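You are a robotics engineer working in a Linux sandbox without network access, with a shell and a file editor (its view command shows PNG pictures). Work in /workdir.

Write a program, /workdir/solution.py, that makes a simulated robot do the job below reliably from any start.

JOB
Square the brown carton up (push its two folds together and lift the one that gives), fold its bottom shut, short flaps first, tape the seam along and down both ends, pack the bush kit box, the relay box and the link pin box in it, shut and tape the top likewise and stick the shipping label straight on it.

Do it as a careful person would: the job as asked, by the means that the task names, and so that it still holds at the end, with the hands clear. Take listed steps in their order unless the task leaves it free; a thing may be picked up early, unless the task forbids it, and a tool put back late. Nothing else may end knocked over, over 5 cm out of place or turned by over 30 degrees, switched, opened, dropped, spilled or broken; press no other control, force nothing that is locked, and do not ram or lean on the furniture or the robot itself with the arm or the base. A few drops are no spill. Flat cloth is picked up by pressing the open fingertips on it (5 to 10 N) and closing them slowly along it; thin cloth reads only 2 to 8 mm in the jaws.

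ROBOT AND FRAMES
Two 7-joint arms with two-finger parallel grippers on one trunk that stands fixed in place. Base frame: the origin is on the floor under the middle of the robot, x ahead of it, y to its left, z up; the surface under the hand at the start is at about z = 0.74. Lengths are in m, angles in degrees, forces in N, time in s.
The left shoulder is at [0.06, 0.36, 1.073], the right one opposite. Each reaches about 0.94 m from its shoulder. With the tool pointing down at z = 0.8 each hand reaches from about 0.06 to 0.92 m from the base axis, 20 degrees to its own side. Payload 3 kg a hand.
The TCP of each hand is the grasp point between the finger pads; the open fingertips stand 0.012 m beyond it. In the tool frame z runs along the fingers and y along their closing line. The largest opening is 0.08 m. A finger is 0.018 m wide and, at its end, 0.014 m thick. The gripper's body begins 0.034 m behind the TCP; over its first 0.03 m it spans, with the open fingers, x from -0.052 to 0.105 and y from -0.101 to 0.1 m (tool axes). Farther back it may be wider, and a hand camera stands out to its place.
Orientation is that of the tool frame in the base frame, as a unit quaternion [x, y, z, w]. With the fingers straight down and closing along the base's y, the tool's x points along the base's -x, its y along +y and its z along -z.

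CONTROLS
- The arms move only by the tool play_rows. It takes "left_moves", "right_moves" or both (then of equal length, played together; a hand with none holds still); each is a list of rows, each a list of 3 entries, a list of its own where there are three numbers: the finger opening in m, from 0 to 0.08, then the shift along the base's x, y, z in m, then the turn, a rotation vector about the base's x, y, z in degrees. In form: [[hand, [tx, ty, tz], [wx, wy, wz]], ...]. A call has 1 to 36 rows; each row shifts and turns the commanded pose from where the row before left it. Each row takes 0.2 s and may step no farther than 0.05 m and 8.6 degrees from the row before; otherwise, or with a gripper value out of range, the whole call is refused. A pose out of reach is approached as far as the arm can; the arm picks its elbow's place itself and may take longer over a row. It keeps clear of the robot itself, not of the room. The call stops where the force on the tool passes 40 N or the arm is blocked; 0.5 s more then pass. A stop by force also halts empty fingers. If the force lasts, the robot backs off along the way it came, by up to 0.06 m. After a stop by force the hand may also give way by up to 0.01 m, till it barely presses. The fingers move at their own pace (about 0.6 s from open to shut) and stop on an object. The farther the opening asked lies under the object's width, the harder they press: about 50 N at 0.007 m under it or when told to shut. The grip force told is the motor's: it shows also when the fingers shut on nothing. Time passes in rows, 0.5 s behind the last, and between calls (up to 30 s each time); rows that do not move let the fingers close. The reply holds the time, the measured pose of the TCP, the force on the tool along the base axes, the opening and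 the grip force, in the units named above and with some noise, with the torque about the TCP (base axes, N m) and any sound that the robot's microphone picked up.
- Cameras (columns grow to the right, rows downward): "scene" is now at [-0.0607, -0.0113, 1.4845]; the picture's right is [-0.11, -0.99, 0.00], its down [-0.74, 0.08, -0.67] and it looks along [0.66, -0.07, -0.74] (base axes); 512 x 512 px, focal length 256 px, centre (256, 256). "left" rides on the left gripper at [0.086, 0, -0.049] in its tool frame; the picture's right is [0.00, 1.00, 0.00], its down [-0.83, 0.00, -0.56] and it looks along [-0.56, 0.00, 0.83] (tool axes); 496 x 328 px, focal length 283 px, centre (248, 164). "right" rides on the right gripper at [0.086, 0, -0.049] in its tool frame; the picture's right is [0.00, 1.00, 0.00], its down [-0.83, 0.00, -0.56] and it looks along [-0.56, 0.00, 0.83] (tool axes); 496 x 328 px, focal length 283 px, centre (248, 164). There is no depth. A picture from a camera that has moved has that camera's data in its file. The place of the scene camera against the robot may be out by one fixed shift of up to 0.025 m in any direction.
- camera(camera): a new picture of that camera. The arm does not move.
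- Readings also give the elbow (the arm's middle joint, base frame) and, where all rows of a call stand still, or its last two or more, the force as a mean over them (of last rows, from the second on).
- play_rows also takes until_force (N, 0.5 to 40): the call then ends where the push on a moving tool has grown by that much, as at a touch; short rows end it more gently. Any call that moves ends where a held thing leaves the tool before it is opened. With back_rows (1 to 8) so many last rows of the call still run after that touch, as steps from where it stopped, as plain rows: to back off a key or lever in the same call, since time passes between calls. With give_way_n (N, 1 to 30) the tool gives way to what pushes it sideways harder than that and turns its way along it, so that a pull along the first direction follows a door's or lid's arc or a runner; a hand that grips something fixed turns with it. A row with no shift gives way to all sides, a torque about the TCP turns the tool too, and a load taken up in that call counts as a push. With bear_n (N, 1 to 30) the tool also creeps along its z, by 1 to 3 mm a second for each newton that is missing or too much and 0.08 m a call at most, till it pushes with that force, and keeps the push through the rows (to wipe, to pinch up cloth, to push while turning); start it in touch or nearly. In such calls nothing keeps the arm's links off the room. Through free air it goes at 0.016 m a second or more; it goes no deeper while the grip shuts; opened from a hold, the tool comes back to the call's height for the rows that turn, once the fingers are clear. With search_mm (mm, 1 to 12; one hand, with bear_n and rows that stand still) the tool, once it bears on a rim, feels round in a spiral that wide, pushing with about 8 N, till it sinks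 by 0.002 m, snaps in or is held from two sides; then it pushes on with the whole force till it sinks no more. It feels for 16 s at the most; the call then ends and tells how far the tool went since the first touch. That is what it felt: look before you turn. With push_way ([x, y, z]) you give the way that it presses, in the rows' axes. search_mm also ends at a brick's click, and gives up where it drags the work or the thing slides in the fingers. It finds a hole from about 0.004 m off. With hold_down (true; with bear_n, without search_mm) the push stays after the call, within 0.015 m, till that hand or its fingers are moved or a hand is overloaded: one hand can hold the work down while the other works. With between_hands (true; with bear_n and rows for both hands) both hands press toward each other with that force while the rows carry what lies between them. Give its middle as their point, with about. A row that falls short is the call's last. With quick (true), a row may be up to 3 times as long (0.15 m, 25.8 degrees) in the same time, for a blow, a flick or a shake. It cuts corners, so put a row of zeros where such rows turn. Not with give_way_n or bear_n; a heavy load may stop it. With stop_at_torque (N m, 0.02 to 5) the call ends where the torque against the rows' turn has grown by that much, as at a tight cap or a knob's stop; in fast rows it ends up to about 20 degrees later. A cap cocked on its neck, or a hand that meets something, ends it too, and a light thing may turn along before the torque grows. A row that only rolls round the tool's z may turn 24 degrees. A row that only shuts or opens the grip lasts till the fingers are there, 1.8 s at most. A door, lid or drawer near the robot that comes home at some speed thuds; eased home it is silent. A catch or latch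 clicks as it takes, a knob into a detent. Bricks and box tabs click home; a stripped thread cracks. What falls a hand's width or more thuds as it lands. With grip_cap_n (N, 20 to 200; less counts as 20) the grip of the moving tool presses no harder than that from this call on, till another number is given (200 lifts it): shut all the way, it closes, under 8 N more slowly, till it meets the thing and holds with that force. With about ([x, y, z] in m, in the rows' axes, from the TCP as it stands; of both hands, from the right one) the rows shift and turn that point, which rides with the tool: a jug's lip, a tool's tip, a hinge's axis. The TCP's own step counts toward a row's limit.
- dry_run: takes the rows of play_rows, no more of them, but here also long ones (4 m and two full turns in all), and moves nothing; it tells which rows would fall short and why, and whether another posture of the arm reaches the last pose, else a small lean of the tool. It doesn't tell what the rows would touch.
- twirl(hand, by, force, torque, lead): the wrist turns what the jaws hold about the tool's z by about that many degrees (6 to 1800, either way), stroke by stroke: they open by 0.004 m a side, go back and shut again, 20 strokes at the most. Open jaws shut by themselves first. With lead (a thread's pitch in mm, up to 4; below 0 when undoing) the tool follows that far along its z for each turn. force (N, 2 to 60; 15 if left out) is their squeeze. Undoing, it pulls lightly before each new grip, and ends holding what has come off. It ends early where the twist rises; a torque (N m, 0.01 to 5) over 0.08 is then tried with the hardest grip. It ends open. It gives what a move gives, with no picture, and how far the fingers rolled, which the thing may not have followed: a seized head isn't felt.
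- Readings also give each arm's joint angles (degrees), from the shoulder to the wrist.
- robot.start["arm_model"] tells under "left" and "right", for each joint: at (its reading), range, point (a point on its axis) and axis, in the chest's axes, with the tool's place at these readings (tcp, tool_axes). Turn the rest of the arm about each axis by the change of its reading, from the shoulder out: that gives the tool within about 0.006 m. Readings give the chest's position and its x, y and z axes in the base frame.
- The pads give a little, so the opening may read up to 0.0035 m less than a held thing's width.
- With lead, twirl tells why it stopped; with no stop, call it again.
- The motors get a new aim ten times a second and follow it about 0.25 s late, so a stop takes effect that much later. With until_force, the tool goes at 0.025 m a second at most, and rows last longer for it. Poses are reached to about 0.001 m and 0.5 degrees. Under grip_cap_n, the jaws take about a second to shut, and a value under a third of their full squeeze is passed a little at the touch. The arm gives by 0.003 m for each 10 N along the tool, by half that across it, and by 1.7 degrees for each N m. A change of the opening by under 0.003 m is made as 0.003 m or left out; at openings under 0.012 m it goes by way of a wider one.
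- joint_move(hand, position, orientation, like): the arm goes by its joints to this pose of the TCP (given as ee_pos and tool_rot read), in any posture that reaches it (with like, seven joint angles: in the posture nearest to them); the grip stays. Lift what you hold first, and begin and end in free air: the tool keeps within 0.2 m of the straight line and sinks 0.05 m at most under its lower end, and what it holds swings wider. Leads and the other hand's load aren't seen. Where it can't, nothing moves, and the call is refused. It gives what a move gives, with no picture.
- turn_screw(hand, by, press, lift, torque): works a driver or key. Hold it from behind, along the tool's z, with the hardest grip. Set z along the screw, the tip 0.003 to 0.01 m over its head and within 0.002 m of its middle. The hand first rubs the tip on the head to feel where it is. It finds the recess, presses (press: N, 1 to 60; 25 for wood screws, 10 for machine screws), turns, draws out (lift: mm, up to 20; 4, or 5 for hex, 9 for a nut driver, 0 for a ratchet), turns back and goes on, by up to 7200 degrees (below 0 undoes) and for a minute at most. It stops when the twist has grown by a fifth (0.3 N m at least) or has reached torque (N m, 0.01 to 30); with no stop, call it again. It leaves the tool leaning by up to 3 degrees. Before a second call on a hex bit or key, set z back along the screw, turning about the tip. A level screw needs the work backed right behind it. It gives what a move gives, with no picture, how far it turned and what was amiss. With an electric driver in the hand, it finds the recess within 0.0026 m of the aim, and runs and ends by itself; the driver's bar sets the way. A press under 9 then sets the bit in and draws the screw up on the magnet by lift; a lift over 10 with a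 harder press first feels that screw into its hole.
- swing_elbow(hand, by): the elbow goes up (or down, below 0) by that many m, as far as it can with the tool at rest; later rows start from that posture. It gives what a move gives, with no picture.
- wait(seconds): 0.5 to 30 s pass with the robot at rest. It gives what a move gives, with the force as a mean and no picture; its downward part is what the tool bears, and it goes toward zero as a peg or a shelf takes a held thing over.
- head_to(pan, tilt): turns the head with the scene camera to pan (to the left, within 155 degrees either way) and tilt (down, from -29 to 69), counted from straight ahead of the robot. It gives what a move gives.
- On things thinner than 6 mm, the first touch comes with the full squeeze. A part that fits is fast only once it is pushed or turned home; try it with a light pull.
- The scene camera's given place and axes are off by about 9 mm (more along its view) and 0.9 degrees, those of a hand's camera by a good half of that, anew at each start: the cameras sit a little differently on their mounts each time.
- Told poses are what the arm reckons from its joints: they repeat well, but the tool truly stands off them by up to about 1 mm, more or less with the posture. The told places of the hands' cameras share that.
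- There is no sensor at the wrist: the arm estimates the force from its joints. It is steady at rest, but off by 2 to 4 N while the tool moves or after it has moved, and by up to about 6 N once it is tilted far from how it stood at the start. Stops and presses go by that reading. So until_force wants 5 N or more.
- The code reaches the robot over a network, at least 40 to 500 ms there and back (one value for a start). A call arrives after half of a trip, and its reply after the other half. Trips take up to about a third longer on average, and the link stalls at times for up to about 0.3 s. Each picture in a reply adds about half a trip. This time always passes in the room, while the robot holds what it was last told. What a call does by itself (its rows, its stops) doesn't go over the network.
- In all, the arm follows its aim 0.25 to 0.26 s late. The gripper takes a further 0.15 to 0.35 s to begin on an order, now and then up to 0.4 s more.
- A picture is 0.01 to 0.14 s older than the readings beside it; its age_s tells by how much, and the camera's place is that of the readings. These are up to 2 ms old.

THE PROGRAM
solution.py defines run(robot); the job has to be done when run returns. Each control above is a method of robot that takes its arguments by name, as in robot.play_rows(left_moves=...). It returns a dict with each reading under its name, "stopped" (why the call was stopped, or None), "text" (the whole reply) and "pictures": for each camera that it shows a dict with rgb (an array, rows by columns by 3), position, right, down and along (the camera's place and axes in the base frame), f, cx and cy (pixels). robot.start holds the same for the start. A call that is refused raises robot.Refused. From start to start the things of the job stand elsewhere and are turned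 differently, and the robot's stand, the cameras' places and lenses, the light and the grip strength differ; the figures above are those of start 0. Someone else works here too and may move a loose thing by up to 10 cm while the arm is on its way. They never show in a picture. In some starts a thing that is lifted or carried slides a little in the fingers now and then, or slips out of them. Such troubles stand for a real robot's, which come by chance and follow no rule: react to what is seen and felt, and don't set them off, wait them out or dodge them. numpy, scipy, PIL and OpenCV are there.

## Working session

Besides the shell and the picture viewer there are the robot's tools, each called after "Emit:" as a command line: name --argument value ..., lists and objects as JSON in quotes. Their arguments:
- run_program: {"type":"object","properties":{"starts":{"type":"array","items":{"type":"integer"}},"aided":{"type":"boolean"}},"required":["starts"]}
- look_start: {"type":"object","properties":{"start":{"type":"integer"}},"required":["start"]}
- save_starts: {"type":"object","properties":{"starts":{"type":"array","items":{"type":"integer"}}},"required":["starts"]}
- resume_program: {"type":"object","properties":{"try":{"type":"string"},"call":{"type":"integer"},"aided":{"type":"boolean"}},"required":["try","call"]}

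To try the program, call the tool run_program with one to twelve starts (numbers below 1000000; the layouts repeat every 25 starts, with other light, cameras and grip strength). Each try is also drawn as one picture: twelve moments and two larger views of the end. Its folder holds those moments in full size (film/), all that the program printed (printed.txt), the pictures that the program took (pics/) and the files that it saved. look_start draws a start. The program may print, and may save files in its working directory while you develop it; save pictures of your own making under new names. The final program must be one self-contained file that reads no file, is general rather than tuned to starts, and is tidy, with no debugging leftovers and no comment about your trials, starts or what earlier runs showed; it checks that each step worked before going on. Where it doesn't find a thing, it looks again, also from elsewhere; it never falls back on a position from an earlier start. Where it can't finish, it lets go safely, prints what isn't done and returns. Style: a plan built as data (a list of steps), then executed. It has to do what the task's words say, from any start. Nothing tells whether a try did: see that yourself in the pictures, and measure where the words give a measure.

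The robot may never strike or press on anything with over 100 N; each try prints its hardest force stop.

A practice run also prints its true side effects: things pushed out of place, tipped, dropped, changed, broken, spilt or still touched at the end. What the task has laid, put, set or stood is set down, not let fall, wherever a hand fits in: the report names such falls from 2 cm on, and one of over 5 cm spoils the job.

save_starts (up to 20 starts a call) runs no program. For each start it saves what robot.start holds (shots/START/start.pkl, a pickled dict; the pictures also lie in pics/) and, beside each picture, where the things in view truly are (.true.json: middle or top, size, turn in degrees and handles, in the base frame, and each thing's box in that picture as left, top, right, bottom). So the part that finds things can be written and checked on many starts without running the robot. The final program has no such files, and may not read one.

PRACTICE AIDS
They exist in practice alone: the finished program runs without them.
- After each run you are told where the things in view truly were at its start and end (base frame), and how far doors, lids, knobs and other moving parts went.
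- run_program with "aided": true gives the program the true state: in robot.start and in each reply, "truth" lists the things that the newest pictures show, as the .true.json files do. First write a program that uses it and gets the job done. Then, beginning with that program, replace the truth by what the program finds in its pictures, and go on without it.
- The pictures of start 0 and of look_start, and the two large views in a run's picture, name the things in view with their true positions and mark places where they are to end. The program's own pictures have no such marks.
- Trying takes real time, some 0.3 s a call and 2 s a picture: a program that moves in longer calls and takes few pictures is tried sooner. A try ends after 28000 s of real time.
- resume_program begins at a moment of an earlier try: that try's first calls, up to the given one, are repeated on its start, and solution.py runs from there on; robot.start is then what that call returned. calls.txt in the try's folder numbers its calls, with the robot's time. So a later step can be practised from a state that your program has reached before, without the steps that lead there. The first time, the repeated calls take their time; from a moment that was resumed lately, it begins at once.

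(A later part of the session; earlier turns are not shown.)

```bash
cd /workdir && cat main/d_poses.py
```

```text
# ---------------------------------------------------------------------------------------------
# Hand poses for the work on the carton
# ---------------------------------------------------------------------------------------------

# The height of the upper long flaps' hinges while the carton stands upside down, and upright.
HINGES = {"bottom": TABLE + 0.1775, "top": TABLE + 0.1035}

# The height at which the hands hold the carton when it first stands.
STANDING = TABLE + 0.133

# The seam's heading for taping and labelling, at which both arms reach well.
TAPING = 25.0

# Joint angles near those that each kind of work needs.
POSTURES = {
    "end on": {"left": (2, 10, -9, 111, 73, 96, -93), "right": (5, 10, -2, 112, 77, 88, -91)},
    "long flaps": {"left": (-12, 16, 26, 123, 60, 45, -124), "right": (20, 45, 0, 70, 30, 70, -60)},
    "turning": {"left": (20, 25, -10, 115, 80, 45, -120), "right": (10, 55, 5, 60, 40, 80, -110)},
    "holding": {"right": (0, 55, 48, 72, -45, 50, 25)},
    "label": {"left": (0, 45, 0, 60, 0, 100, -150), "right": (10, 48, -2, 85, 80, 9, 4)},
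}

# Stages of opening the flat carton: the angle between its two lower walls, how far the longer
# one is lifted, the squeeze, the left and right tool's tilt, and how far the push has moved
# from the fingers' sides to their tips. The carton is sheared past square, as it springs back.
OPENING = [(2, 0, -15, 0, 0, 0), (2, 0, 6, 0, 0, 0), (2, 0, 28, 0, 0, 0), (6, 0, 28, 0, 0, 0),
           (12, 0, 20, 0, 0, 0), (25, 0, 12, 0, 0, 0), (40, 6, 9, 3, 3, 0), (55, 16, 8, 8, 10, 0),
           (70, 27, 7, 12, 16, 0), (90, 34, 7, 20, 22, 0), (105, 39, 7, 32, 32, 0),
           (120, 42, 7, 48, 48, 0.3), (135, 43, 8, 65, 65, 0.7), (135, 43, 12, 80, 80, 1)]


def opening_pose(flat, hand, stage):
    """Fingers on one fold of the flat carton, pushing it toward the other fold."""
    angle, lift, squeeze, left_tilt, right_tilt, tips = stage
    along = way(flat.yaw)
    knee = middle(flat, 0.003) + along * 0.035 - way(flat.yaw + 90) * 0.008
    short = along * cos(angle - lift) + UP * sin(angle - lift)
    left = knee + 0.22 * (UP * sin(lift) - along * cos(lift)) + 0.006 * tips * short
    right = knee + (0.15 - 0.006 * tips) * short
    push = unit(right - left) * squeeze / 1700
    if hand == "left":
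        fold, R, depth = left + push, tool(flat.yaw, left_tilt), 0.0105
    else:
        fold, R, depth = right - push, tool(flat.yaw + 180, right_tilt), 0.0052
    return Pose(fold + R @ vec(0.009 * (1 - tips), 0, -depth * (1 - tips) - 0.014 * tips), R, 0.04)


def standing_pose(flat, hand, point, roll, apart=0.0):
    """The hand while the opened carton is carried to a point and rolled onto its top flaps."""
    left, right = (opening_pose(flat, side, OPENING[-1]).p for side in HANDS)
    frame = turn(UP, (-90 - flat.yaw) * roll / 90) @ turn(way(flat.yaw), -roll)
    offset = ((left - right) / 2 - way(flat.yaw) * apart) * SIDE[hand]
    R = tool(flat.yaw + 90 - 90 * SIDE[hand], 80 + 10 * min(roll / 45, 1))
    return Pose(point + frame @ offset, frame @ R, 0.04)


def end_on_pose(carton, hand, lower, upper, depth):
    """Fingers that reach in over one end of a carton whose seam runs from right to left.

    The two fingers are given as (inward, upward) from the hinge of the near long flap.
    """
    inward, across = -SIDE[hand] * way(carton.yaw), way(carton.yaw - 90)
    pointing = inward * cos(15) - UP * sin(15)
    hinge = (middle(carton) - way(carton.yaw - 90 - carton.skew) * 0.0755
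             + inward * (depth - 0.11))
    first, second = (hinge + across * a + UP * b + inward * (b - lower[1]) * sin(15) / cos(15)
                     for a, b in (lower, upper))
    R = axes(unit(np.cross(first - second, pointing)) * SIDE[hand], pointing)
    opening = np.clip(np.linalg.norm(second - first) - FINGER_THICKNESS, 0, WIDE_OPEN)
    return Pose((first + second) / 2 - R[:, 2] * 0.006, R, opening)


def flap_pose(carton, hand, angle, radius=0.06, tilt=55, inside=False):
    """Fingertips on the hand's long flap, with that flap folded in by `angle` from upright."""
    heading = carton.yaw - 90 * SIDE[hand]
    inward = way(heading)
    normal = (UP * sin(angle) - inward * cos(angle)) * (-1 if inside else 1)
    point = (middle(carton) - inward * 0.076 + normal * 0.002
             + (inward * sin(angle) + UP * cos(angle)) * radius)
    return fingertips_at(point, tool(heading, tilt), 0.06 if inside else WIDE_OPEN, normal)


def bracing_pose(carton, back=0.0):
    """The left hand astride its edge of the carton: one finger on the flap, one at the wall."""
    inward = way(carton.yaw - 90)
    on_flap, at_wall = (middle(carton, up) - inward * (0.0765 - across)
                        for across, up in ((0.044, 0.008), (-0.004, -0.025)))
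    R = axes(-way(carton.yaw), np.cross(way(carton.yaw), unit(on_flap - at_wall)))
    return fingertips_at((on_flap + at_wall) / 2 - R[:, 2] * back, R,
                         np.linalg.norm(on_flap - at_wall))


def pinching_pose(carton, hand, flap):
    """Fingers astride the middle of the left or the right long flap, which stands upright."""
    outward = way(carton.yaw + 90 * SIDE[flap] - carton.skew)
    return Pose(middle(carton, 0.054) + outward * 0.0765, tool(carton.yaw, 0, SIDE[hand]))


def on_top(carton, along, across=0.0, height=0.0):
    """A point over the shut flaps, counted from the middle of the seam."""
    return middle(carton, 0.001 + height) + way(carton.yaw) * along + way(carton.yaw + 90) * across


def pressing_pose(point, heading, tilt, grip):
    return fingertips_at(point, tool(heading, tilt), grip, UP)


# The right hand presses both long flaps down and turns aside to make room for the gun:
# its heading from the seam's, its tilt, its height over the shut flaps and its opening.
HOLDING = [(0, 20, 0.075, 0.08), (0, 20, 0.03, 0.08), (0, 20, 0.015, 0.06), (0, 20, 0.005, 0.04),
           (0, 20, -0.002, 0.025), (30, 25, -0.002, 0.025), (55, 28, -0.002, 0.04),
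           (76, 30, -0.002, 0.06), (76, 45, -0.003, 0.06), (72, 45, -0.005, 0.054)]

# The way of the gun's roller: along the seam, over the shut flaps, and the gun's lean. Each part
# but the first begins where the roller has felt its way onto a face of the carton.
STROKE = {
    "approach": [(-0.155, -0.06, -15), (-0.134, -0.06, -15)],
    "near end": [(-0.116, -0.06, -15), (-0.116, -0.004, -15), (-0.115, 0.006, -15),
                 (-0.112, 0.014, -15), (-0.108, 0.026, -15), (-0.1, 0.026, -15), (-0.1, 0.02, -15)],
    "onto the top": [(-0.1, 0.0115, -15), (-0.085, 0.012, -15)],
    "seam": [(-0.03, 0.0125, 0), (0.03, 0.0125, 15), (0.08, 0.011, 35)],
    "round the edge": [(0.11, 0.009, 50), (0.125, 0.009, 50), (0.136, 0.002, 50),
                       (0.138, -0.008, 50), (0.133, -0.009, 50)],
    "far end": [(0.119, -0.009, 50), (0.118, -0.06, 50)],
    "cutting": [(0.118, -0.049, 49), (0.1195, -0.049, 42), (0.1205, -0.043, 40),
                (0.1215, -0.037, 37), (0.122, -0.031, 33)],
    "away": [(0.15, -0.045, 38), (0.155, 0.04, 30)],
}
GUN_HOLD = Pose(GUN_GRIP, tool(0))


def taping_pose(carton, along, height, lean, across=0.0):
    """The hand that holds the gun with its roller there, leaning forward by `lean`."""
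    gun = axes(-UP * cos(lean) - way(carton.yaw) * sin(lean), way(carton.yaw + 90))
    return Pose(on_top(carton, along, across, height) + gun @ (GUN_GRIP - GUN_ROLLER),
                gun @ GUN_HOLD.R)


def clamping_pose(hand, point, yaw, roll, tilt, press):
    """Fingertips on one long wall, opposite those of the other hand, rolled about their line."""
    frame = turn(UP, yaw) @ turn(LEFT, roll)
    R = tool(-90 * SIDE[hand], 90 - tilt)
    wall = HALF_WIDTH - press + FINGER_HALF_WIDTH * abs(sin(tilt))
    return Pose(point + frame @ (LEFT * SIDE[hand] * wall - R[:, 2] * FINGER_TIP), frame @ R, 0.07)


def label_pose(point, heading, pitch, grip=None):
    """Fingertips at a point, one over the other, pointing along the heading and down."""
    R = axes(way(heading + 90), way(heading) * cos(pitch) - UP * sin(pitch))
    return fingertips_at(point, R, grip)


def lowest_poses(x, y):
    """The poses that come closest to other things, when the carton is worked on at this place."""
    def upright(yaw):
        return Carton(x, y, yaw, HINGES["top"])

    poses = [taping_pose(upright(TAPING), 0.14, -0.06, lean)._replace(grip=0.02)
             for lean in (50, 30)]
    poses += [flap_pose(upright(TAPING), "right", 0, 0.004, 40), bracing_pose(upright(TAPING)),
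              flap_pose(upright(TAPING), "right", -25)]
    for hand in HANDS:
        poses += [standing_pose(Place(x, y, -90), hand, vec(x, y, STANDING), 90, 0.075),
                  end_on_pose(upright(90), hand, (0.058, 0.02), (-0.006, 0.06), -0.05),
                  end_on_pose(upright(90), hand, (0.058, 0.005), (-0.023, 0.052), 0.024),
                  flap_pose(upright(0), hand, -68, 0.078, 42),
                  clamping_pose(hand, vec(x + 0.045, y, TABLE + 0.085), 0, 180, -14, -0.03),
                  clamping_pose(hand, vec(x - 0.04, y, TABLE + 0.15), TAPING, 0, 12, -0.03)]
    return poses


# How a box is held: the camera's heading from the box's own, how far the fingers swing toward
# the camera and sideways, how far along the box they are and how deep their tips reach.
Grasp = namedtuple("Grasp", "side tilt roll shift depth")


def box_pose(place, grasp):
    length, width, height = place.size
    heading, skew = place.yaw + grasp.side, wrap(grasp.side, 90)
    span = width if abs(wrap(grasp.side, 180)) < 45 else length
    R = turn(way(heading), grasp.roll) @ tool(heading, grasp.tilt, 1)
    point = middle(place, height + FINGER_TIP - grasp.depth) + way(heading - skew) * grasp.shift
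    return Pose(point, R, min(span + 0.022 + 0.03 * abs(sin(skew)), WIDE_OPEN))


def box_grasps(place, hand):
    """The ways to take a box, each with a measure of how awkward it is; the plainest first."""
    length = place.size[0]
    found = []
    for side, skew, tilt, roll, shift, depth in block(
            range(0, 360, 90 if length < 0.06 else 180), (0, -25, 25), (0, -20, 20, -35, 35, 48),
            (0, -15, 15), (0, -0.2, 0.2, -0.33, 0.33), (0.022, 0.016)):
        swing = abs(wrap(SIDE[hand] * (place.yaw + side + skew) - 115))
        if swing < 150 and abs(shift) * length < length / 2 - 0.012:
            cost = (swing / 60 + side % 180 / 30 + abs(skew) / 6 + abs(tilt) / 15 + abs(roll) / 4
                    + abs(shift) * 6 - depth * 200)
            found.append((cost, Grasp(side + skew, tilt, roll, shift * length, depth)))
    return sorted(found)
```

```bash
cd /workdir && sed -n 1,330p main/e_job.py
```

```text
# ---------------------------------------------------------------------------------------------
# The steps of the job
# ---------------------------------------------------------------------------------------------

BOX_GRIP = 25
FLAP_GRIP = 50
GUN_GRIP_FORCE = 200
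ROLLER_FORCE = 8
CARRY_HEIGHT = 0.1
CLAMP = 0.007
LABEL_ACROSS = -0.036

# The held end of the label on its way down: along the seam, over the top, and the fingers' pitch.
LAYING = [(-0.022, 0.075, 35), (-0.022, 0.06, 35), (-0.027, 0.045, 38), (-0.03, 0.03, 42),
          (-0.033, 0.018, 45)]

# Which hand packs a box, how it holds it and how far beyond the seam it goes. The first two lie
# end to end across the carton, and the third lies on top.
Packing = namedtuple("Packing", "hand grasp across")
PACKING = {"relay box": Packing("left", Grasp(0, 30, 0, -0.018, 0.013), 0.0495),
           "bush kit box": Packing("right", Grasp(0, 30, 0, -0.002, 0.013), 0.026),
           "link pin box": Packing("left", Grasp(0, 0, 0, 0, 0.013), -0.02)}


class Job:
    """One method for each step; each looks before it acts and checks what it has done."""

    def __init__(self, robot):
        self.arms = Arms(robot)
        self.scene = Scene(self.arms)
        self.site = None
        self.taken_at = {}

    # ----- Taking things and putting them down ---------------------------------------------------

    def pick_up(self, name, hand, pose, width, force):
        """Go down round a thing, feeling for anything in the way, and grip it."""
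        arms = self.arms
        arms.reach(hand, raised(pose, 0.055))
        require(not arms.go(hand, pose, step=0.01, until_force=9), "the fingers met something")
        self.taken_at[hand] = pose._replace(grip=None)
        del self.scene.places[name]
        require(abs(arms.grasp(hand, force) - width) < 0.015, f"the {name} is not in the fingers")

    def set_down(self, hand, pose):
        """Lower what the hand holds until it is borne; gives how far over the pose that was."""
        arms = self.arms
        arms.go(hand, raised(pose, -0.006)._replace(grip=None), step=0.005, until_force=6)
        return arms.measured(hand).p[2] - pose.p[2]

    def let_go(self, hand, wider=0.022, up=0.07):
        arms = self.arms
        arms.go(hand, Pose(grip=min(arms.opening(hand) + wider, WIDE_OPEN)))
        self.taken_at.pop(hand, None)
        arms.go(hand, raised(arms.aim[hand], up), step=0.025)

    def put_back(self, hand):
        """Set what the hand holds down where it was taken."""
        arms, pose = self.arms, self.taken_at[hand]
        if np.linalg.norm((arms.aim[hand].p - pose.p)[:2]) > 0.02:
            arms.rise(hand)
            arms.go(hand, arms.overhead(pose))
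        arms.go(hand, raised(pose, 0.05))
        self.set_down(hand, pose)
        self.let_go(hand, 0.03)

    def back_out(self, hand):
        """Open the fingers and draw them back the way they point."""
        arms, pose = self.arms, self.arms.aim[hand]
        self.taken_at.pop(hand, None)
        if pose.p[2] < arms.ceiling:
            arms.go(hand, Pose(grip=max(pose.grip, min(arms.opening(hand) + 0.02, WIDE_OPEN))))
            arms.go(hand, Pose(pose.p - pose.R[:, 2] * 0.06), step=0.015)

    def withdraw(self):
        self.arms.rest(*HANDS)

    def recover(self):
        """Draw the hands clear, putting back what they hold, and look at the carton again."""
        arms = self.arms
        arms.take_up(HANDS)
        loaded = [hand for hand in self.taken_at if arms.opening(hand) > 0.01]
        for hand in HANDS:
            if hand not in loaded:
                self.back_out(hand)
        arms.rest(*(hand for hand in HANDS if hand not in loaded))
        for hand in loaded:
            self.put_back(hand)
        arms.rest(*HANDS)
        if self.scene.carton:
            self.scene.inspect_carton()

    # ----- Making room ---------------------------------------------------------------------------

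    def survey(self):
        """Find everything, and choose the spot where the carton is worked on."""
        scene = self.scene
        scene.survey()
        fixed = scene.obstacles("flat carton", *BOXES)
        nearest = max(scene.near + 0.1, 0.63)
        sites = block(nearest + np.arange(5) * 0.01, np.arange(-0.04, 0.13, 0.01), (TABLE,))
        self.site = max(sites, key=lambda site: min(clearance(lowest_poses(*site[:2]), fixed), 0.02)
                        - 0.1 * np.hypot(site[0] - 0.67, site[1] - 0.04))

    def choose_grasp(self, name):
        """The plainest grasp that the arm reaches with the hand clear of all else, or None."""
        place, obstacles = self.scene.locate(name), self.scene.obstacles(name)
        hand = PACKING[name].hand
        best, least = None, np.inf
        for cost, grasp in box_grasps(place, hand):
            if cost > least:
                break
            pose = box_pose(place, grasp)
            room = min(clearance([pose, raised(pose, 0.04)], obstacles),
                       hand_points(pose)[:, 2].min() - TABLE + 0.005, 0.01)
            cost += (0.01 - room) * 1500
            if room > 0 and cost < least and all(self.arms.posture(hand, raised(pose, up))[1] > 6
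                                                 for up in (0, CARRY_HEIGHT)):
                best, least = grasp, cost
        return best

    def free_spot(self, name, grasp):
        """A place for a box at the side of the table, turned as it will lie in the carton."""
        scene, side = self.scene, SIDE[PACKING[name].hand]
        obstacles = scene.obstacles(name)
        yaw = wrap(90 + grasp.side, 180, 135 * side) - grasp.side
        packing = PACKING[name].grasp._replace(side=-90 * side - yaw)

        def merit(place):
            if not scene.on_table(place.x, place.y, 0.06):
                return -9
            room = min(clearance([box_pose(place, grasp), box_pose(place, packing)], obstacles),
                       gap(rim_of(name, place), obstacles) - 0.03)
            return (8 * min(room, 0.02) + min(abs(place.y - self.site[1]), 0.54)
                    - 0.3 * abs(place.x - 0.66) - 0.05 * abs(place.y))

        spots = block(np.arange(0.58, 0.82, 0.02), side * np.arange(0.3, 0.69, 0.015))
        return max((scene.places[name]._replace(x=x, y=y, yaw=yaw) for x, y in spots), key=merit)

    def set_aside(self, name):
        """Move a box to the side, out of the way of the work."""
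        arms, scene = self.arms, self.scene
        hand, grasp = PACKING[name].hand, self.choose_grasp(name)
        arms.rest(other(hand))
        place = scene.inspect(name, hand, scene.places[name].yaw + grasp.side if grasp else 180)
        grasp = self.choose_grasp(name)
        require(grasp is not None, f"there is no room to take the {name}")
        spot = self.free_spot(name, grasp)
        taking, setting = box_pose(place, grasp), box_pose(spot, grasp)
        self.pick_up(name, hand, taking, taking.grip - 0.027, BOX_GRIP)
        first, last = (wrap(at.yaw + grasp.side, near=115 * SIDE[hand]) for at in (place, spot))
        halfway = place._replace(x=min(place.x, 0.8), yaw=(first + last) / 2 - grasp.side)
        arms.go(hand, *(raised(box_pose(at, grasp), up)._replace(grip=None) for at, up in (
            (place, CARRY_HEIGHT), (halfway, CARRY_HEIGHT), (spot, CARRY_HEIGHT), (spot, 0.025))),
            step=0.03)
        require(arms.opening(hand) > 0.02, f"the {name} has slipped out")
        self.set_down(hand, setting)
        scene.places[name] = spot
        self.let_go(hand)

    def clear_boxes(self):
        """Set aside the boxes that lie near the work, as far as they can be got at."""
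        for name in BOXES:
            near = abs(self.scene.locate(name).y - self.site[1]) < 0.44
            if near and self.choose_grasp(name):
                self.set_aside(name)

    # ----- Squaring the carton up ----------------------------------------------------------------

    def opening_room(self, flat, obstacles):
        return clearance([opening_pose(flat, hand, stage) for hand in HANDS
                          for stage in OPENING[:1] + OPENING[6::2]], obstacles)

    def slide_flat(self):
        """Slide the flat carton, under two fingertips, to where both folds can be got at."""
        arms, scene, name = self.arms, self.scene, "flat carton"
        obstacles = scene.obstacles(name)
        boxes = [item for box in BOXES for item in blocks_of(box, scene.locate(box))]
        arms.rest("right")
        for slides_left in (3, 2, 1, 0):
            flat = scene.inspect(name, "left")
            lying = min(gap(rim_of(name, flat), obstacles), 0.005)

            def merit(goal):
                rims = [rim_of(name, flat._replace(x=x, y=y))
                        for x, y in np.linspace(flat[:2], goal[:2], 5)[1:]]
                return (min(self.opening_room(goal, obstacles), 0.02)
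                        + min(gap(np.vstack(rims), obstacles) - lying, 0)
                        + 0.3 * min(gap(rims[-1], boxes), 0.05)
                        - 0.03 * np.linalg.norm(middle(goal) - middle(flat)))

            spots = block(np.arange(scene.near + 0.1, 0.76, 0.015), np.arange(-0.16, 0.17, 0.015))
            goal = max((flat._replace(x=x, y=y) for x, y in spots), key=merit)
            if merit(flat) > merit(goal) - 0.006 or not slides_left:
                break
            arms.reach("left", pressing_pose(middle(flat, 0.035), flat.yaw, 0, 0.07))
            arms.go("left", raised(arms.aim["left"], -0.03), step=0.005, until_force=8)
            arms.go("left", Pose(arms.aim["left"].p + middle(goal) - middle(flat)), step=0.008,
                    least=4, bear_n=12)
            arms.take_up(["left"])
            arms.go("left", raised(arms.aim["left"], 0.05))
            scene.places[name] = goal
        require(self.opening_room(flat, obstacles) > -0.003, "there is no room to open the carton")

    def square_up(self):
        """Push the folds together, follow the one that rises, and stand the carton bottom up."""
        arms, scene = self.arms, self.scene
        flat = scene.places["flat carton"]
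        for hand in HANDS:
            arms.travel(hand, opening_pose(flat, hand, OPENING[0]))
        arms.both(lambda hand: [raised(opening_pose(flat, hand, OPENING[0]), 0.03)])
        require(not arms.both(lambda hand: [opening_pose(flat, hand, OPENING[0])], step=0.01,
                              until_force=12), "the fingers met something")
        arms.both(lambda hand: [opening_pose(flat, hand, stage) for stage in OPENING[1:]], least=4)
        lifted = (arms.aim["left"].p + arms.aim["right"].p) / 2 + UP * 0.06
        high, standing = vec(*self.site[:2], lifted[2]), vec(*self.site[:2], STANDING)
        carried = [(lifted, 0), ((lifted + high) / 2, 45), (high, 90), (standing + UP * 0.012, 90)]
        arms.both(lambda hand: [standing_pose(flat, hand, *stage) for stage in carried], spin=6)
        arms.both(lambda hand: [standing_pose(flat, hand, standing, 90)], step=0.004)
        arms.both(lambda hand: [standing_pose(flat, hand, standing, 90, 0.075),
                                standing_pose(flat, hand, standing + UP * 0.05, 90, 0.11)],
                  step=0.01)
        del scene.places["flat carton"]
        scene.carton = Carton(*self.site[:2], 53, HINGES["bottom"], -9)
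        carton = scene.inspect_carton()
        require(abs(carton.skew) < 20, "the carton is not square")

    # ----- Folding -------------------------------------------------------------------------------

    def swivel(self, yaw):
        """Pinch an upright long flap and slide the carton round until its seam has this heading."""
        arms, scene = self.arms, self.scene
        for _ in range(3):
            carton = scene.carton
            goal = carton._replace(x=self.site[0], y=self.site[1], yaw=yaw)
            if np.linalg.norm(middle(carton) - middle(goal)) < 0.022 and abs(carton.yaw - yaw) < 6:
                return
            stages = [Carton(*values) for values in np.linspace(carton, goal, 10)]
            choices = [(hand, flap) for flap in reversed(HANDS) for hand in HANDS
                       if getattr(carton, flap) < 25 and self.pinchable(hand, flap, carton)]
            require(choices, "no upright flap is within reach")
            hand, flap = max(choices, key=lambda choice: sum(self.pinchable(*choice, stage)
                                                             for stage in stages[3::3]))
            poses = [pinching_pose(stage, hand, flap) for stage in stages]
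            arms.rest(other(hand))
            arms.reach(hand, raised(poses[0], 0.06)._replace(grip=0.05))
            arms.go(hand, poses[0], step=0.02)
            require(0.001 < arms.grasp(hand, FLAP_GRIP) < 0.008, "the flap is not in the fingers")
            arms.go(hand, *(raised(pose, 0.001) for pose in poses[1:]))
            self.let_go(hand, 0.04)
            scene.inspect_carton(x=goal.x, y=goal.y, yaw=yaw)
        raise Trouble("the carton does not slide into place")

    def pinchable(self, hand, flap, carton):
        return self.arms.can_reach(hand, pinching_pose(carton, hand, flap))

    def fold_short_flaps(self):
        """Press both short flaps down from the ends, and crease one long flap over them.

        The lower fingers stay on the short flaps and keep the carton from sliding. Halfway they
        step out from under the long flap, one after the other, so that it can be pressed flat.
        """
        arms, scene = self.arms, self.scene
        carton = scene.carton
        under, beyond = 0.058 - np.clip(-FLAP * sin(carton.left) - 0.008, 0, 0.013), 0.094

        def level(height, depth):
            return (under, height), (under - 0.081, height + 0.047), depth

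        def folding(angle, inward, height=0.004, depth=0.024):
            return (inward, height), (0.058 * sin(angle) - 0.011 * cos(angle),
                                      0.058 * cos(angle) + 0.011 * sin(angle)), depth

        def through(*stages, hands=HANDS, step=0.008):
            arms.move({hand: [end_on_pose(carton, hand, *stage) for stage in stages]
                       for hand in hands}, step=step, spin=3, ramp=True)

        for hand in HANDS:
            arms.travel(hand, end_on_pose(carton, hand, *level(0.13, -0.06)),
                        POSTURES["end on"][hand])
        through(level(0.13, -0.06), level(0.055, -0.025), step=0.03)
        through(level(0.05, 0.012), level(0.032, 0.024), level(0.005, 0.024))
        through(*(folding(angle, under) for angle in (0, 20, 40, 55)))
        for hand in HANDS:
            through(folding(38, under, 0.014), folding(35, under, 0.016, -0.028),
                    folding(35, beyond, 0.028, -0.028), folding(35, beyond, 0.028),
                    folding(35, beyond), folding(55, beyond), hands=[hand])
        through(*(folding(angle, beyond) for angle in (72, 90, 72, 52, 32)))
        through(folding(32, beyond, 0.02), folding(32, beyond, 0.02, -0.06), step=0.02)
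        carton = scene.inspect_carton(left=40, right=carton.right, short=85)
        require(carton.left > 20 and carton.short > 50, "the short flaps have sprung back")

    def fold_long_flaps(self):
        """Fold the left flap and then the right one, each while the other hand backs the carton."""
        arms, scene = self.arms, self.scene
        carton = scene.carton

        def right(*stage):
            return flap_pose(carton, "right", *stage)

        arms.travel("left", bracing_pose(carton, 0.06))
        arms.travel("right", right(-40), POSTURES["long flaps"]["right"])
        arms.move({"left": [bracing_pose(carton, 0.1), bracing_pose(carton, 0.06)],
                   "right": [right(-40, 0.09), right(-40, 0.03, 40)]})
        arms.go("right", right(0, 0.004, 40), step=0.008)
        arms.go("left", bracing_pose(carton), step=0.008)
        arms.go("right", right(-12, 0.06, 48),
                *(right(angle, 0.057) for angle in (12, 30, 50, 72, 92)), step=0.008)
        arms.both(lambda hand: [raised(arms.aim[hand], 0.08)], step=0.02)
        carton = scene.inspect_carton(left=42, right=42, short=85)
        require(min(carton.left, carton.right) > 28, "the long flaps have sprung back")

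    # ----- Taping --------------------------------------------------------------------------------

    def take_gun(self):
        arms = self.arms
        arms.rest("right")
        gun = self.scene.inspect("tape gun", "left")
        pose = absolute(GUN_HOLD, gun)._replace(grip=0.06)
        self.pick_up("tape gun", "left", pose, 0.02, GUN_GRIP_FORCE)
        arms.go("left", raised(arms.aim["left"], 0.03), step=0.01)
        arms.rise("left")
        return gun

    def tape(self):
        """Hold the flaps shut and run the gun up one end, along the seam and down the other."""
        arms, scene, carton = self.arms, self.scene, self.scene.carton
        ahead, aside = way(carton.yaw), way(carton.yaw + 90)
```

```bash
cd /workdir && sed -n 330,620p main/e_job.py
```

```text
        ahead, aside = way(carton.yaw), way(carton.yaw + 90)
        felt = np.zeros(3)

        def roll(stages, onto=None, give=0.0011):
            poses = [taping_pose(carton, *stage) for stage in stages]
            if onto is not None:
                arms.press("left", onto, ROLLER_FORCE, give)
                felt[:] = arms.aim["left"].p - poses[0].p
            arms.go("left", *(pose._replace(p=pose.p + felt) for pose in poses), step=0.005,
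                    spin=2.5)

        gun = self.take_gun()
        arms.go("left", taping_pose(carton, -0.16, 0.1, -10, 0.15))
        holding = [pressing_pose(on_top(carton, 0.05, 0, height), carton.yaw + heading, tilt, grip)
                   for heading, tilt, height, grip in HOLDING]
        arms.reach("right", holding[0], POSTURES["holding"]["right"])
        arms.go("right", *holding[1:], step=0.005, spin=5, ramp=True)
        arms.go("left", taping_pose(carton, -0.165, 0.03, -12, 0.05))
        arms.heard = ""
        roll(STROKE["approach"])
        roll(STROKE["near end"], ahead)
        roll(STROKE["onto the top"], -UP, 0.0004)
        behind = pressing_pose(on_top(carton, -0.02, -0.045, -0.006), carton.yaw + 80, 45, 0.06)
        arms.go("right", raised(arms.aim["right"], 0.02), step=0.005)
        arms.go("right", Pose(arms.aim["right"].p + UP * 0.01 - aside * 0.1, behind.R))
        roll(STROKE["seam"])
        arms.go("right", raised(behind, 0.034))
        arms.go("right", behind, step=0.01)
        roll(STROKE["round the edge"])
        roll(STROKE["far end"], -ahead)
        for stage in STROKE["cutting"]:
            if "snap" not in arms.heard:
                roll([stage])
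        require("rip" in arms.heard, "no tape came off the roll")
        require("snap" in arms.heard, "the tape is not cut")
        roll(STROKE["away"])
        arms.go("right", raised(behind, 0.05))
        arms.rest("right")
        arms.go("left", taping_pose(carton, 0.05, 0.1, 0, 0.08))
        self.put_back("left")
        scene.places["tape gun"] = gun
        carton = scene.inspect_carton(left=90, right=90, short=90)
        require(min(carton.left, carton.right) > 75, "the tape does not hold the flaps")
        scene.inspect_tape()

    # ----- Turning over and packing --------------------------------------------------------------

    def turn_over(self):
        """Clamp the carton between the hands and tip it forward, a quarter turn at a time."""
        arms, scene = self.arms, self.scene
        carton, (x, y, _) = scene.carton, self.site
        half_height = (carton.z + CARD / 2 - TABLE) / 2

        def clamp(*stages, **options):
            arms.both(lambda hand: [clamping_pose(hand, *stage) for stage in stages], **options)

        def tip(offset, halves, roll, tilts):
            stages = []
            for angle in range(0, 91, 15):
                height = halves[0] * sin(angle) + halves[1] * cos(angle) + 0.015
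                point = vec(x, y, TABLE + height) + turn(LEFT, angle) @ offset
                stages.append((point, 0, roll + angle, np.interp(angle, (0, 90), tilts), CLAMP))
            clamp(*stages, step=0.02, spin=6)
            clamp((point - UP * 0.015, 0, roll + 90, tilts[1], CLAMP),
                  (point - UP * 0.015, 0, roll + 90, tilts[1], -0.008), step=0.004)
            return point - UP * 0.015

        first = on_top(carton, -0.045, 0, -0.028)
        for hand in HANDS:
            arms.travel(hand, clamping_pose(hand, first, carton.yaw, 0, 30, -0.04),
                        POSTURES["turning"][hand])
        clamp((first + UP * 0.08, carton.yaw, 0, 20, -0.03), (first, carton.yaw, 0, 12, -0.015))
        clamp((first, carton.yaw, 0, 12, CLAMP), (first + UP * 0.015, carton.yaw, 0, 12, CLAMP),
              step=0.005)
        require(self.clamped(), "the carton is not between the hands")
        offset = vec(-0.045, 0, first[2] - TABLE - half_height)
        point = tip(offset, (HALF_LENGTH, half_height), 0, (12, 0))
        second = vec(x + 0.004, y, point[2])
        clamp((second, 0, 90, 0, -0.008), step=0.02)
        clamp((second, 0, 90, 0, CLAMP), step=0.005)
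        point = tip(vec(0.004, 0, 0.045), (half_height, HALF_LENGTH), 90, (0, -14))
        clamp((point + UP * 0.02, 0, 180, -14, -0.03), (point + UP * 0.2, 0, 180, -14, -0.08))
        scene.carton = Carton(x, y, 0, HINGES["top"])
        scene.inspect_carton()

    def clamped(self):
        return (self.arms.force("left") - self.arms.force("right"))[1] > 10

    def spread_flaps(self):
        """Bend both long flaps out, so that a hand fits in between them."""
        arms, scene = self.arms, self.scene
        carton = scene.carton

        def inside(hand, angle):
            return flap_pose(carton, hand, angle, 0.058, 20, inside=True)

        start = {"left": max(carton.left, 0) + 10, "right": max(carton.right, 0) + 10}
        for hand in HANDS:
            arms.travel(hand, inside(hand, start[hand]), POSTURES["long flaps"][hand])
        arms.both(lambda hand: [raised(inside(hand, start[hand]), 0.04), inside(hand, start[hand])],
                  step=0.025)
        arms.both(lambda hand: [inside(hand, angle)
                                for angle in (-15, -30, -45, -60, -80, -100, -80, -60, -40)],
                  step=0.01)
        arms.both(lambda hand: [raised(arms.aim[hand], 0.1)], step=0.03)
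        carton = scene.inspect_carton(left=-30, right=-30)
        require(max(carton.left, carton.right) < -15, "the long flaps have sprung back")

    def packing_grasp(self, name):
        """The grasp for lowering a box into the carton, or None if it lies badly for that."""
        hand, grasp = PACKING[name][:2]
        place = self.scene.locate(name)
        grasp = grasp._replace(side=180 * round((-90 * SIDE[hand] - place.yaw) / 180))
        pose = box_pose(place, grasp)
        fits = (abs(wrap(place.yaw - 90, 180)) < 45 and self.arms.can_reach(hand, pose)
                and clearance([pose], self.scene.obstacles(name)) > 0.004)
        return grasp if fits else None

    def pack(self, name):
        """Lower a box to its place in the middle of the carton, lying across it."""
        arms, scene = self.arms, self.scene
        hand, _, across = PACKING[name]
        arms.rest(other(hand))
        if name not in scene.places and scene.in_carton(name, hand):
            return
        for moves_left in (2, 1, 0):
            if self.packing_grasp(name):
                scene.inspect(name, hand, -90 * SIDE[hand])
            grasp = self.packing_grasp(name)
            if grasp:
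                break
            require(moves_left, f"the {name} lies badly")
            self.set_aside(name)
        carton, place = scene.carton, scene.places[name]
        heading = carton.yaw - 90 * SIDE[hand]
        x, y, _ = middle(carton) + way(heading) * across
        goal = place._replace(x=x, y=y, yaw=heading - grasp.side, z=TABLE + 2 * CARD)
        hold = relative(box_pose(place, grasp), place)
        self.pick_up(name, hand, box_pose(place, grasp), place.size[1], BOX_GRIP)
        gripped = scene.in_fingers(name, hand, hold, place.size)
        over = carton.z + FLAP + 0.015
        beside = place._replace(y=np.clip(place.y, y - 0.34, y + 0.34), z=TABLE + CARRY_HEIGHT)
        arms.go(hand, *(absolute(hold, at) for at in (
            place._replace(z=beside.z), beside, beside._replace(z=over), goal._replace(z=over))))
        carried = scene.in_fingers(name, hand, hold, place.size)
        require(abs(carried.dip - gripped.dip) < 10, f"the {name} has turned in the fingers")
        hold = hold._replace(p=hold.p + centre_of(gripped) - centre_of(carried))
        arms.go(hand, *(absolute(hold, goal._replace(z=z)) for z in (over, carton.z + 0.005)),
                step=0.02)
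        top = goal.z + self.set_down(hand, absolute(hold, goal)) + place.size[2]
        require(top < carton.z - 0.008, f"the {name} does not go down")
        print('   top', top)
        self.let_go(hand, 0.012, 0.2)
        require(scene.in_carton(name, hand), f"the {name} is not in the carton")

    def raise_flaps(self):
        """Push the spread long flaps back up."""
        arms, scene = self.arms, self.scene
        carton = scene.carton

        def outside(hand, angle, radius=0.06):
            return flap_pose(carton, hand, angle, radius, 42)

        for hand in HANDS:
            arms.travel(hand, outside(hand, -68, 0.078), POSTURES["long flaps"][hand])
        arms.both(lambda hand: [outside(hand, -68, 0.078)])
        arms.both(lambda hand: [outside(hand, angle)
                                for angle in (-68, -45, -25, -5, 10, -10, -25)], step=0.01)
        arms.both(lambda hand: [raised(arms.aim[hand], 0.06)])
        carton = scene.inspect_carton(yaw=carton.yaw + 180, left=-7, right=-7)
        require(min(carton.left, carton.right) > -20, "the long flaps have sprung back")

    # ----- Labelling -----------------------------------------------------------------------------

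    def take_label(self):
        arms = self.arms
        arms.rest("left")
        label = self.scene.inspect("label", "right")

        def at(along, height, grip=None):
            return label_pose(middle(label, height) + way(label.yaw) * (along - 0.042), label.yaw,
                              45, grip)

        arms.reach("right", at(-0.05, 0.03, 0.03), POSTURES["label"]["right"])
        arms.go("right", at(-0.04, 0.006), at(0, 0.006), step=0.008)
        arms.grasp("right", FLAP_GRIP)
        arms.go("right", at(-0.02, 0.011), at(-0.05, 0.021), at(-0.1, 0.036), at(-0.11, 0.086),
                step=0.005)
        self.scene.snap("right")

    def stick_label(self):
        """Lay the label on the top beside the tape, far end first, and press it down all along."""
        arms, scene = self.arms, self.scene
        carton = scene.carton

        def laying(along, height, pitch, grip=None):
            return label_pose(on_top(carton, along, LABEL_ACROSS, height), carton.yaw, pitch, grip)

        def pressing(along, height):
            return pressing_pose(on_top(carton, along, LABEL_ACROSS, height), carton.yaw + 180, 15,
                                 0.025)

        self.take_label()
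        arms.go("right", raised(arms.aim["right"], 0.08), laying(-0.02, 0.11, 45))
        scene.snap("right")
        arms.go("right", *(laying(*stage) for stage in LAYING), step=0.005, spin=3)
        arms.reach("left", pressing(0.05, 0.03), POSTURES["label"]["left"])
        arms.go("left", pressing(0.05, -0.004), step=0.005)
        arms.go("right", Pose(grip=0.012))
        arms.go("right", laying(-0.07, 0.02, 45), laying(-0.1, 0.04, 45), step=0.005)
        arms.rest("right")
        for along in (0.025, 0, -0.02, -0.038):
            arms.go("left", raised(arms.aim["left"], 0.016), pressing(along, 0.012),
                    pressing(along, -0.004), step=0.006)
        arms.go("left", pressing(-0.038, 0.05))
        scene.view_of("left", on_top(carton, 0, LABEL_ACROSS), 120, 0.24)


# ---------------------------------------------------------------------------------------------
# The plan
# ---------------------------------------------------------------------------------------------

ATTEMPTS = 4

# After a step has failed, the work is taken up again `back` steps before it.
Step = namedtuple("Step", "goal action arguments back", defaults=((), 0))


def closing(face):
    return [
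        Step("turn the carton's ends to the hands", Job.swivel, (90,)),
        Step(f"fold the short {face} flaps", Job.fold_short_flaps, back=1),
        Step("turn the carton for taping", Job.swivel, (TAPING,)),
        Step(f"fold the long {face} flaps", Job.fold_long_flaps),
        Step(f"tape the {face}", Job.tape),
    ]


PLAN = [
    Step("find the things", Job.survey),
    Step("move the boxes out of the way", Job.clear_boxes),
    Step("make room round the flat carton", Job.slide_flat),
    Step("move the boxes that it hemmed in", Job.clear_boxes),
    Step("square the carton up", Job.square_up, back=2),
    *closing("bottom"),
    Step("turn the carton over", Job.turn_over),
    Step("spread the top flaps", Job.spread_flaps),
    *(Step(f"pack the {name}", Job.pack, (name,)) for name in PACKING),
    Step("raise the top flaps", Job.raise_flaps),
    *closing("top"),
    Step("stick the label on", Job.stick_label),
    Step("draw the hands clear", Job.withdraw),
]


def get_clear(job):
    """Whether the hands got free after a failed step."""
    for _ in range(ATTEMPTS):
        try:
            job.recover()
            return True
        except (Trouble, job.arms.robot.Refused) as trouble:
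            print(f"Could not get clear: {trouble}")
    return False


def execute(job, plan):
    """Work through the plan, trying again after trouble; gives the steps that were not done."""
    index, failures = 0, Counter()
    while index < len(plan):
        step = plan[index]
        try:
            step.action(job, *step.arguments)
            index += 1
        except (Trouble, job.arms.robot.Refused) as trouble:
            print(f"Could not {step.goal}: {trouble}")
            failures[index] += 1
            if not get_clear(job) or failures[index] == ATTEMPTS:
                break
            index -= step.back
    return plan[index:]


def run(robot):
    left_over = execute(Job(robot), PLAN)
    print("Not done: " + "; ".join(step.goal for step in left_over) if left_over else "All done.")
```

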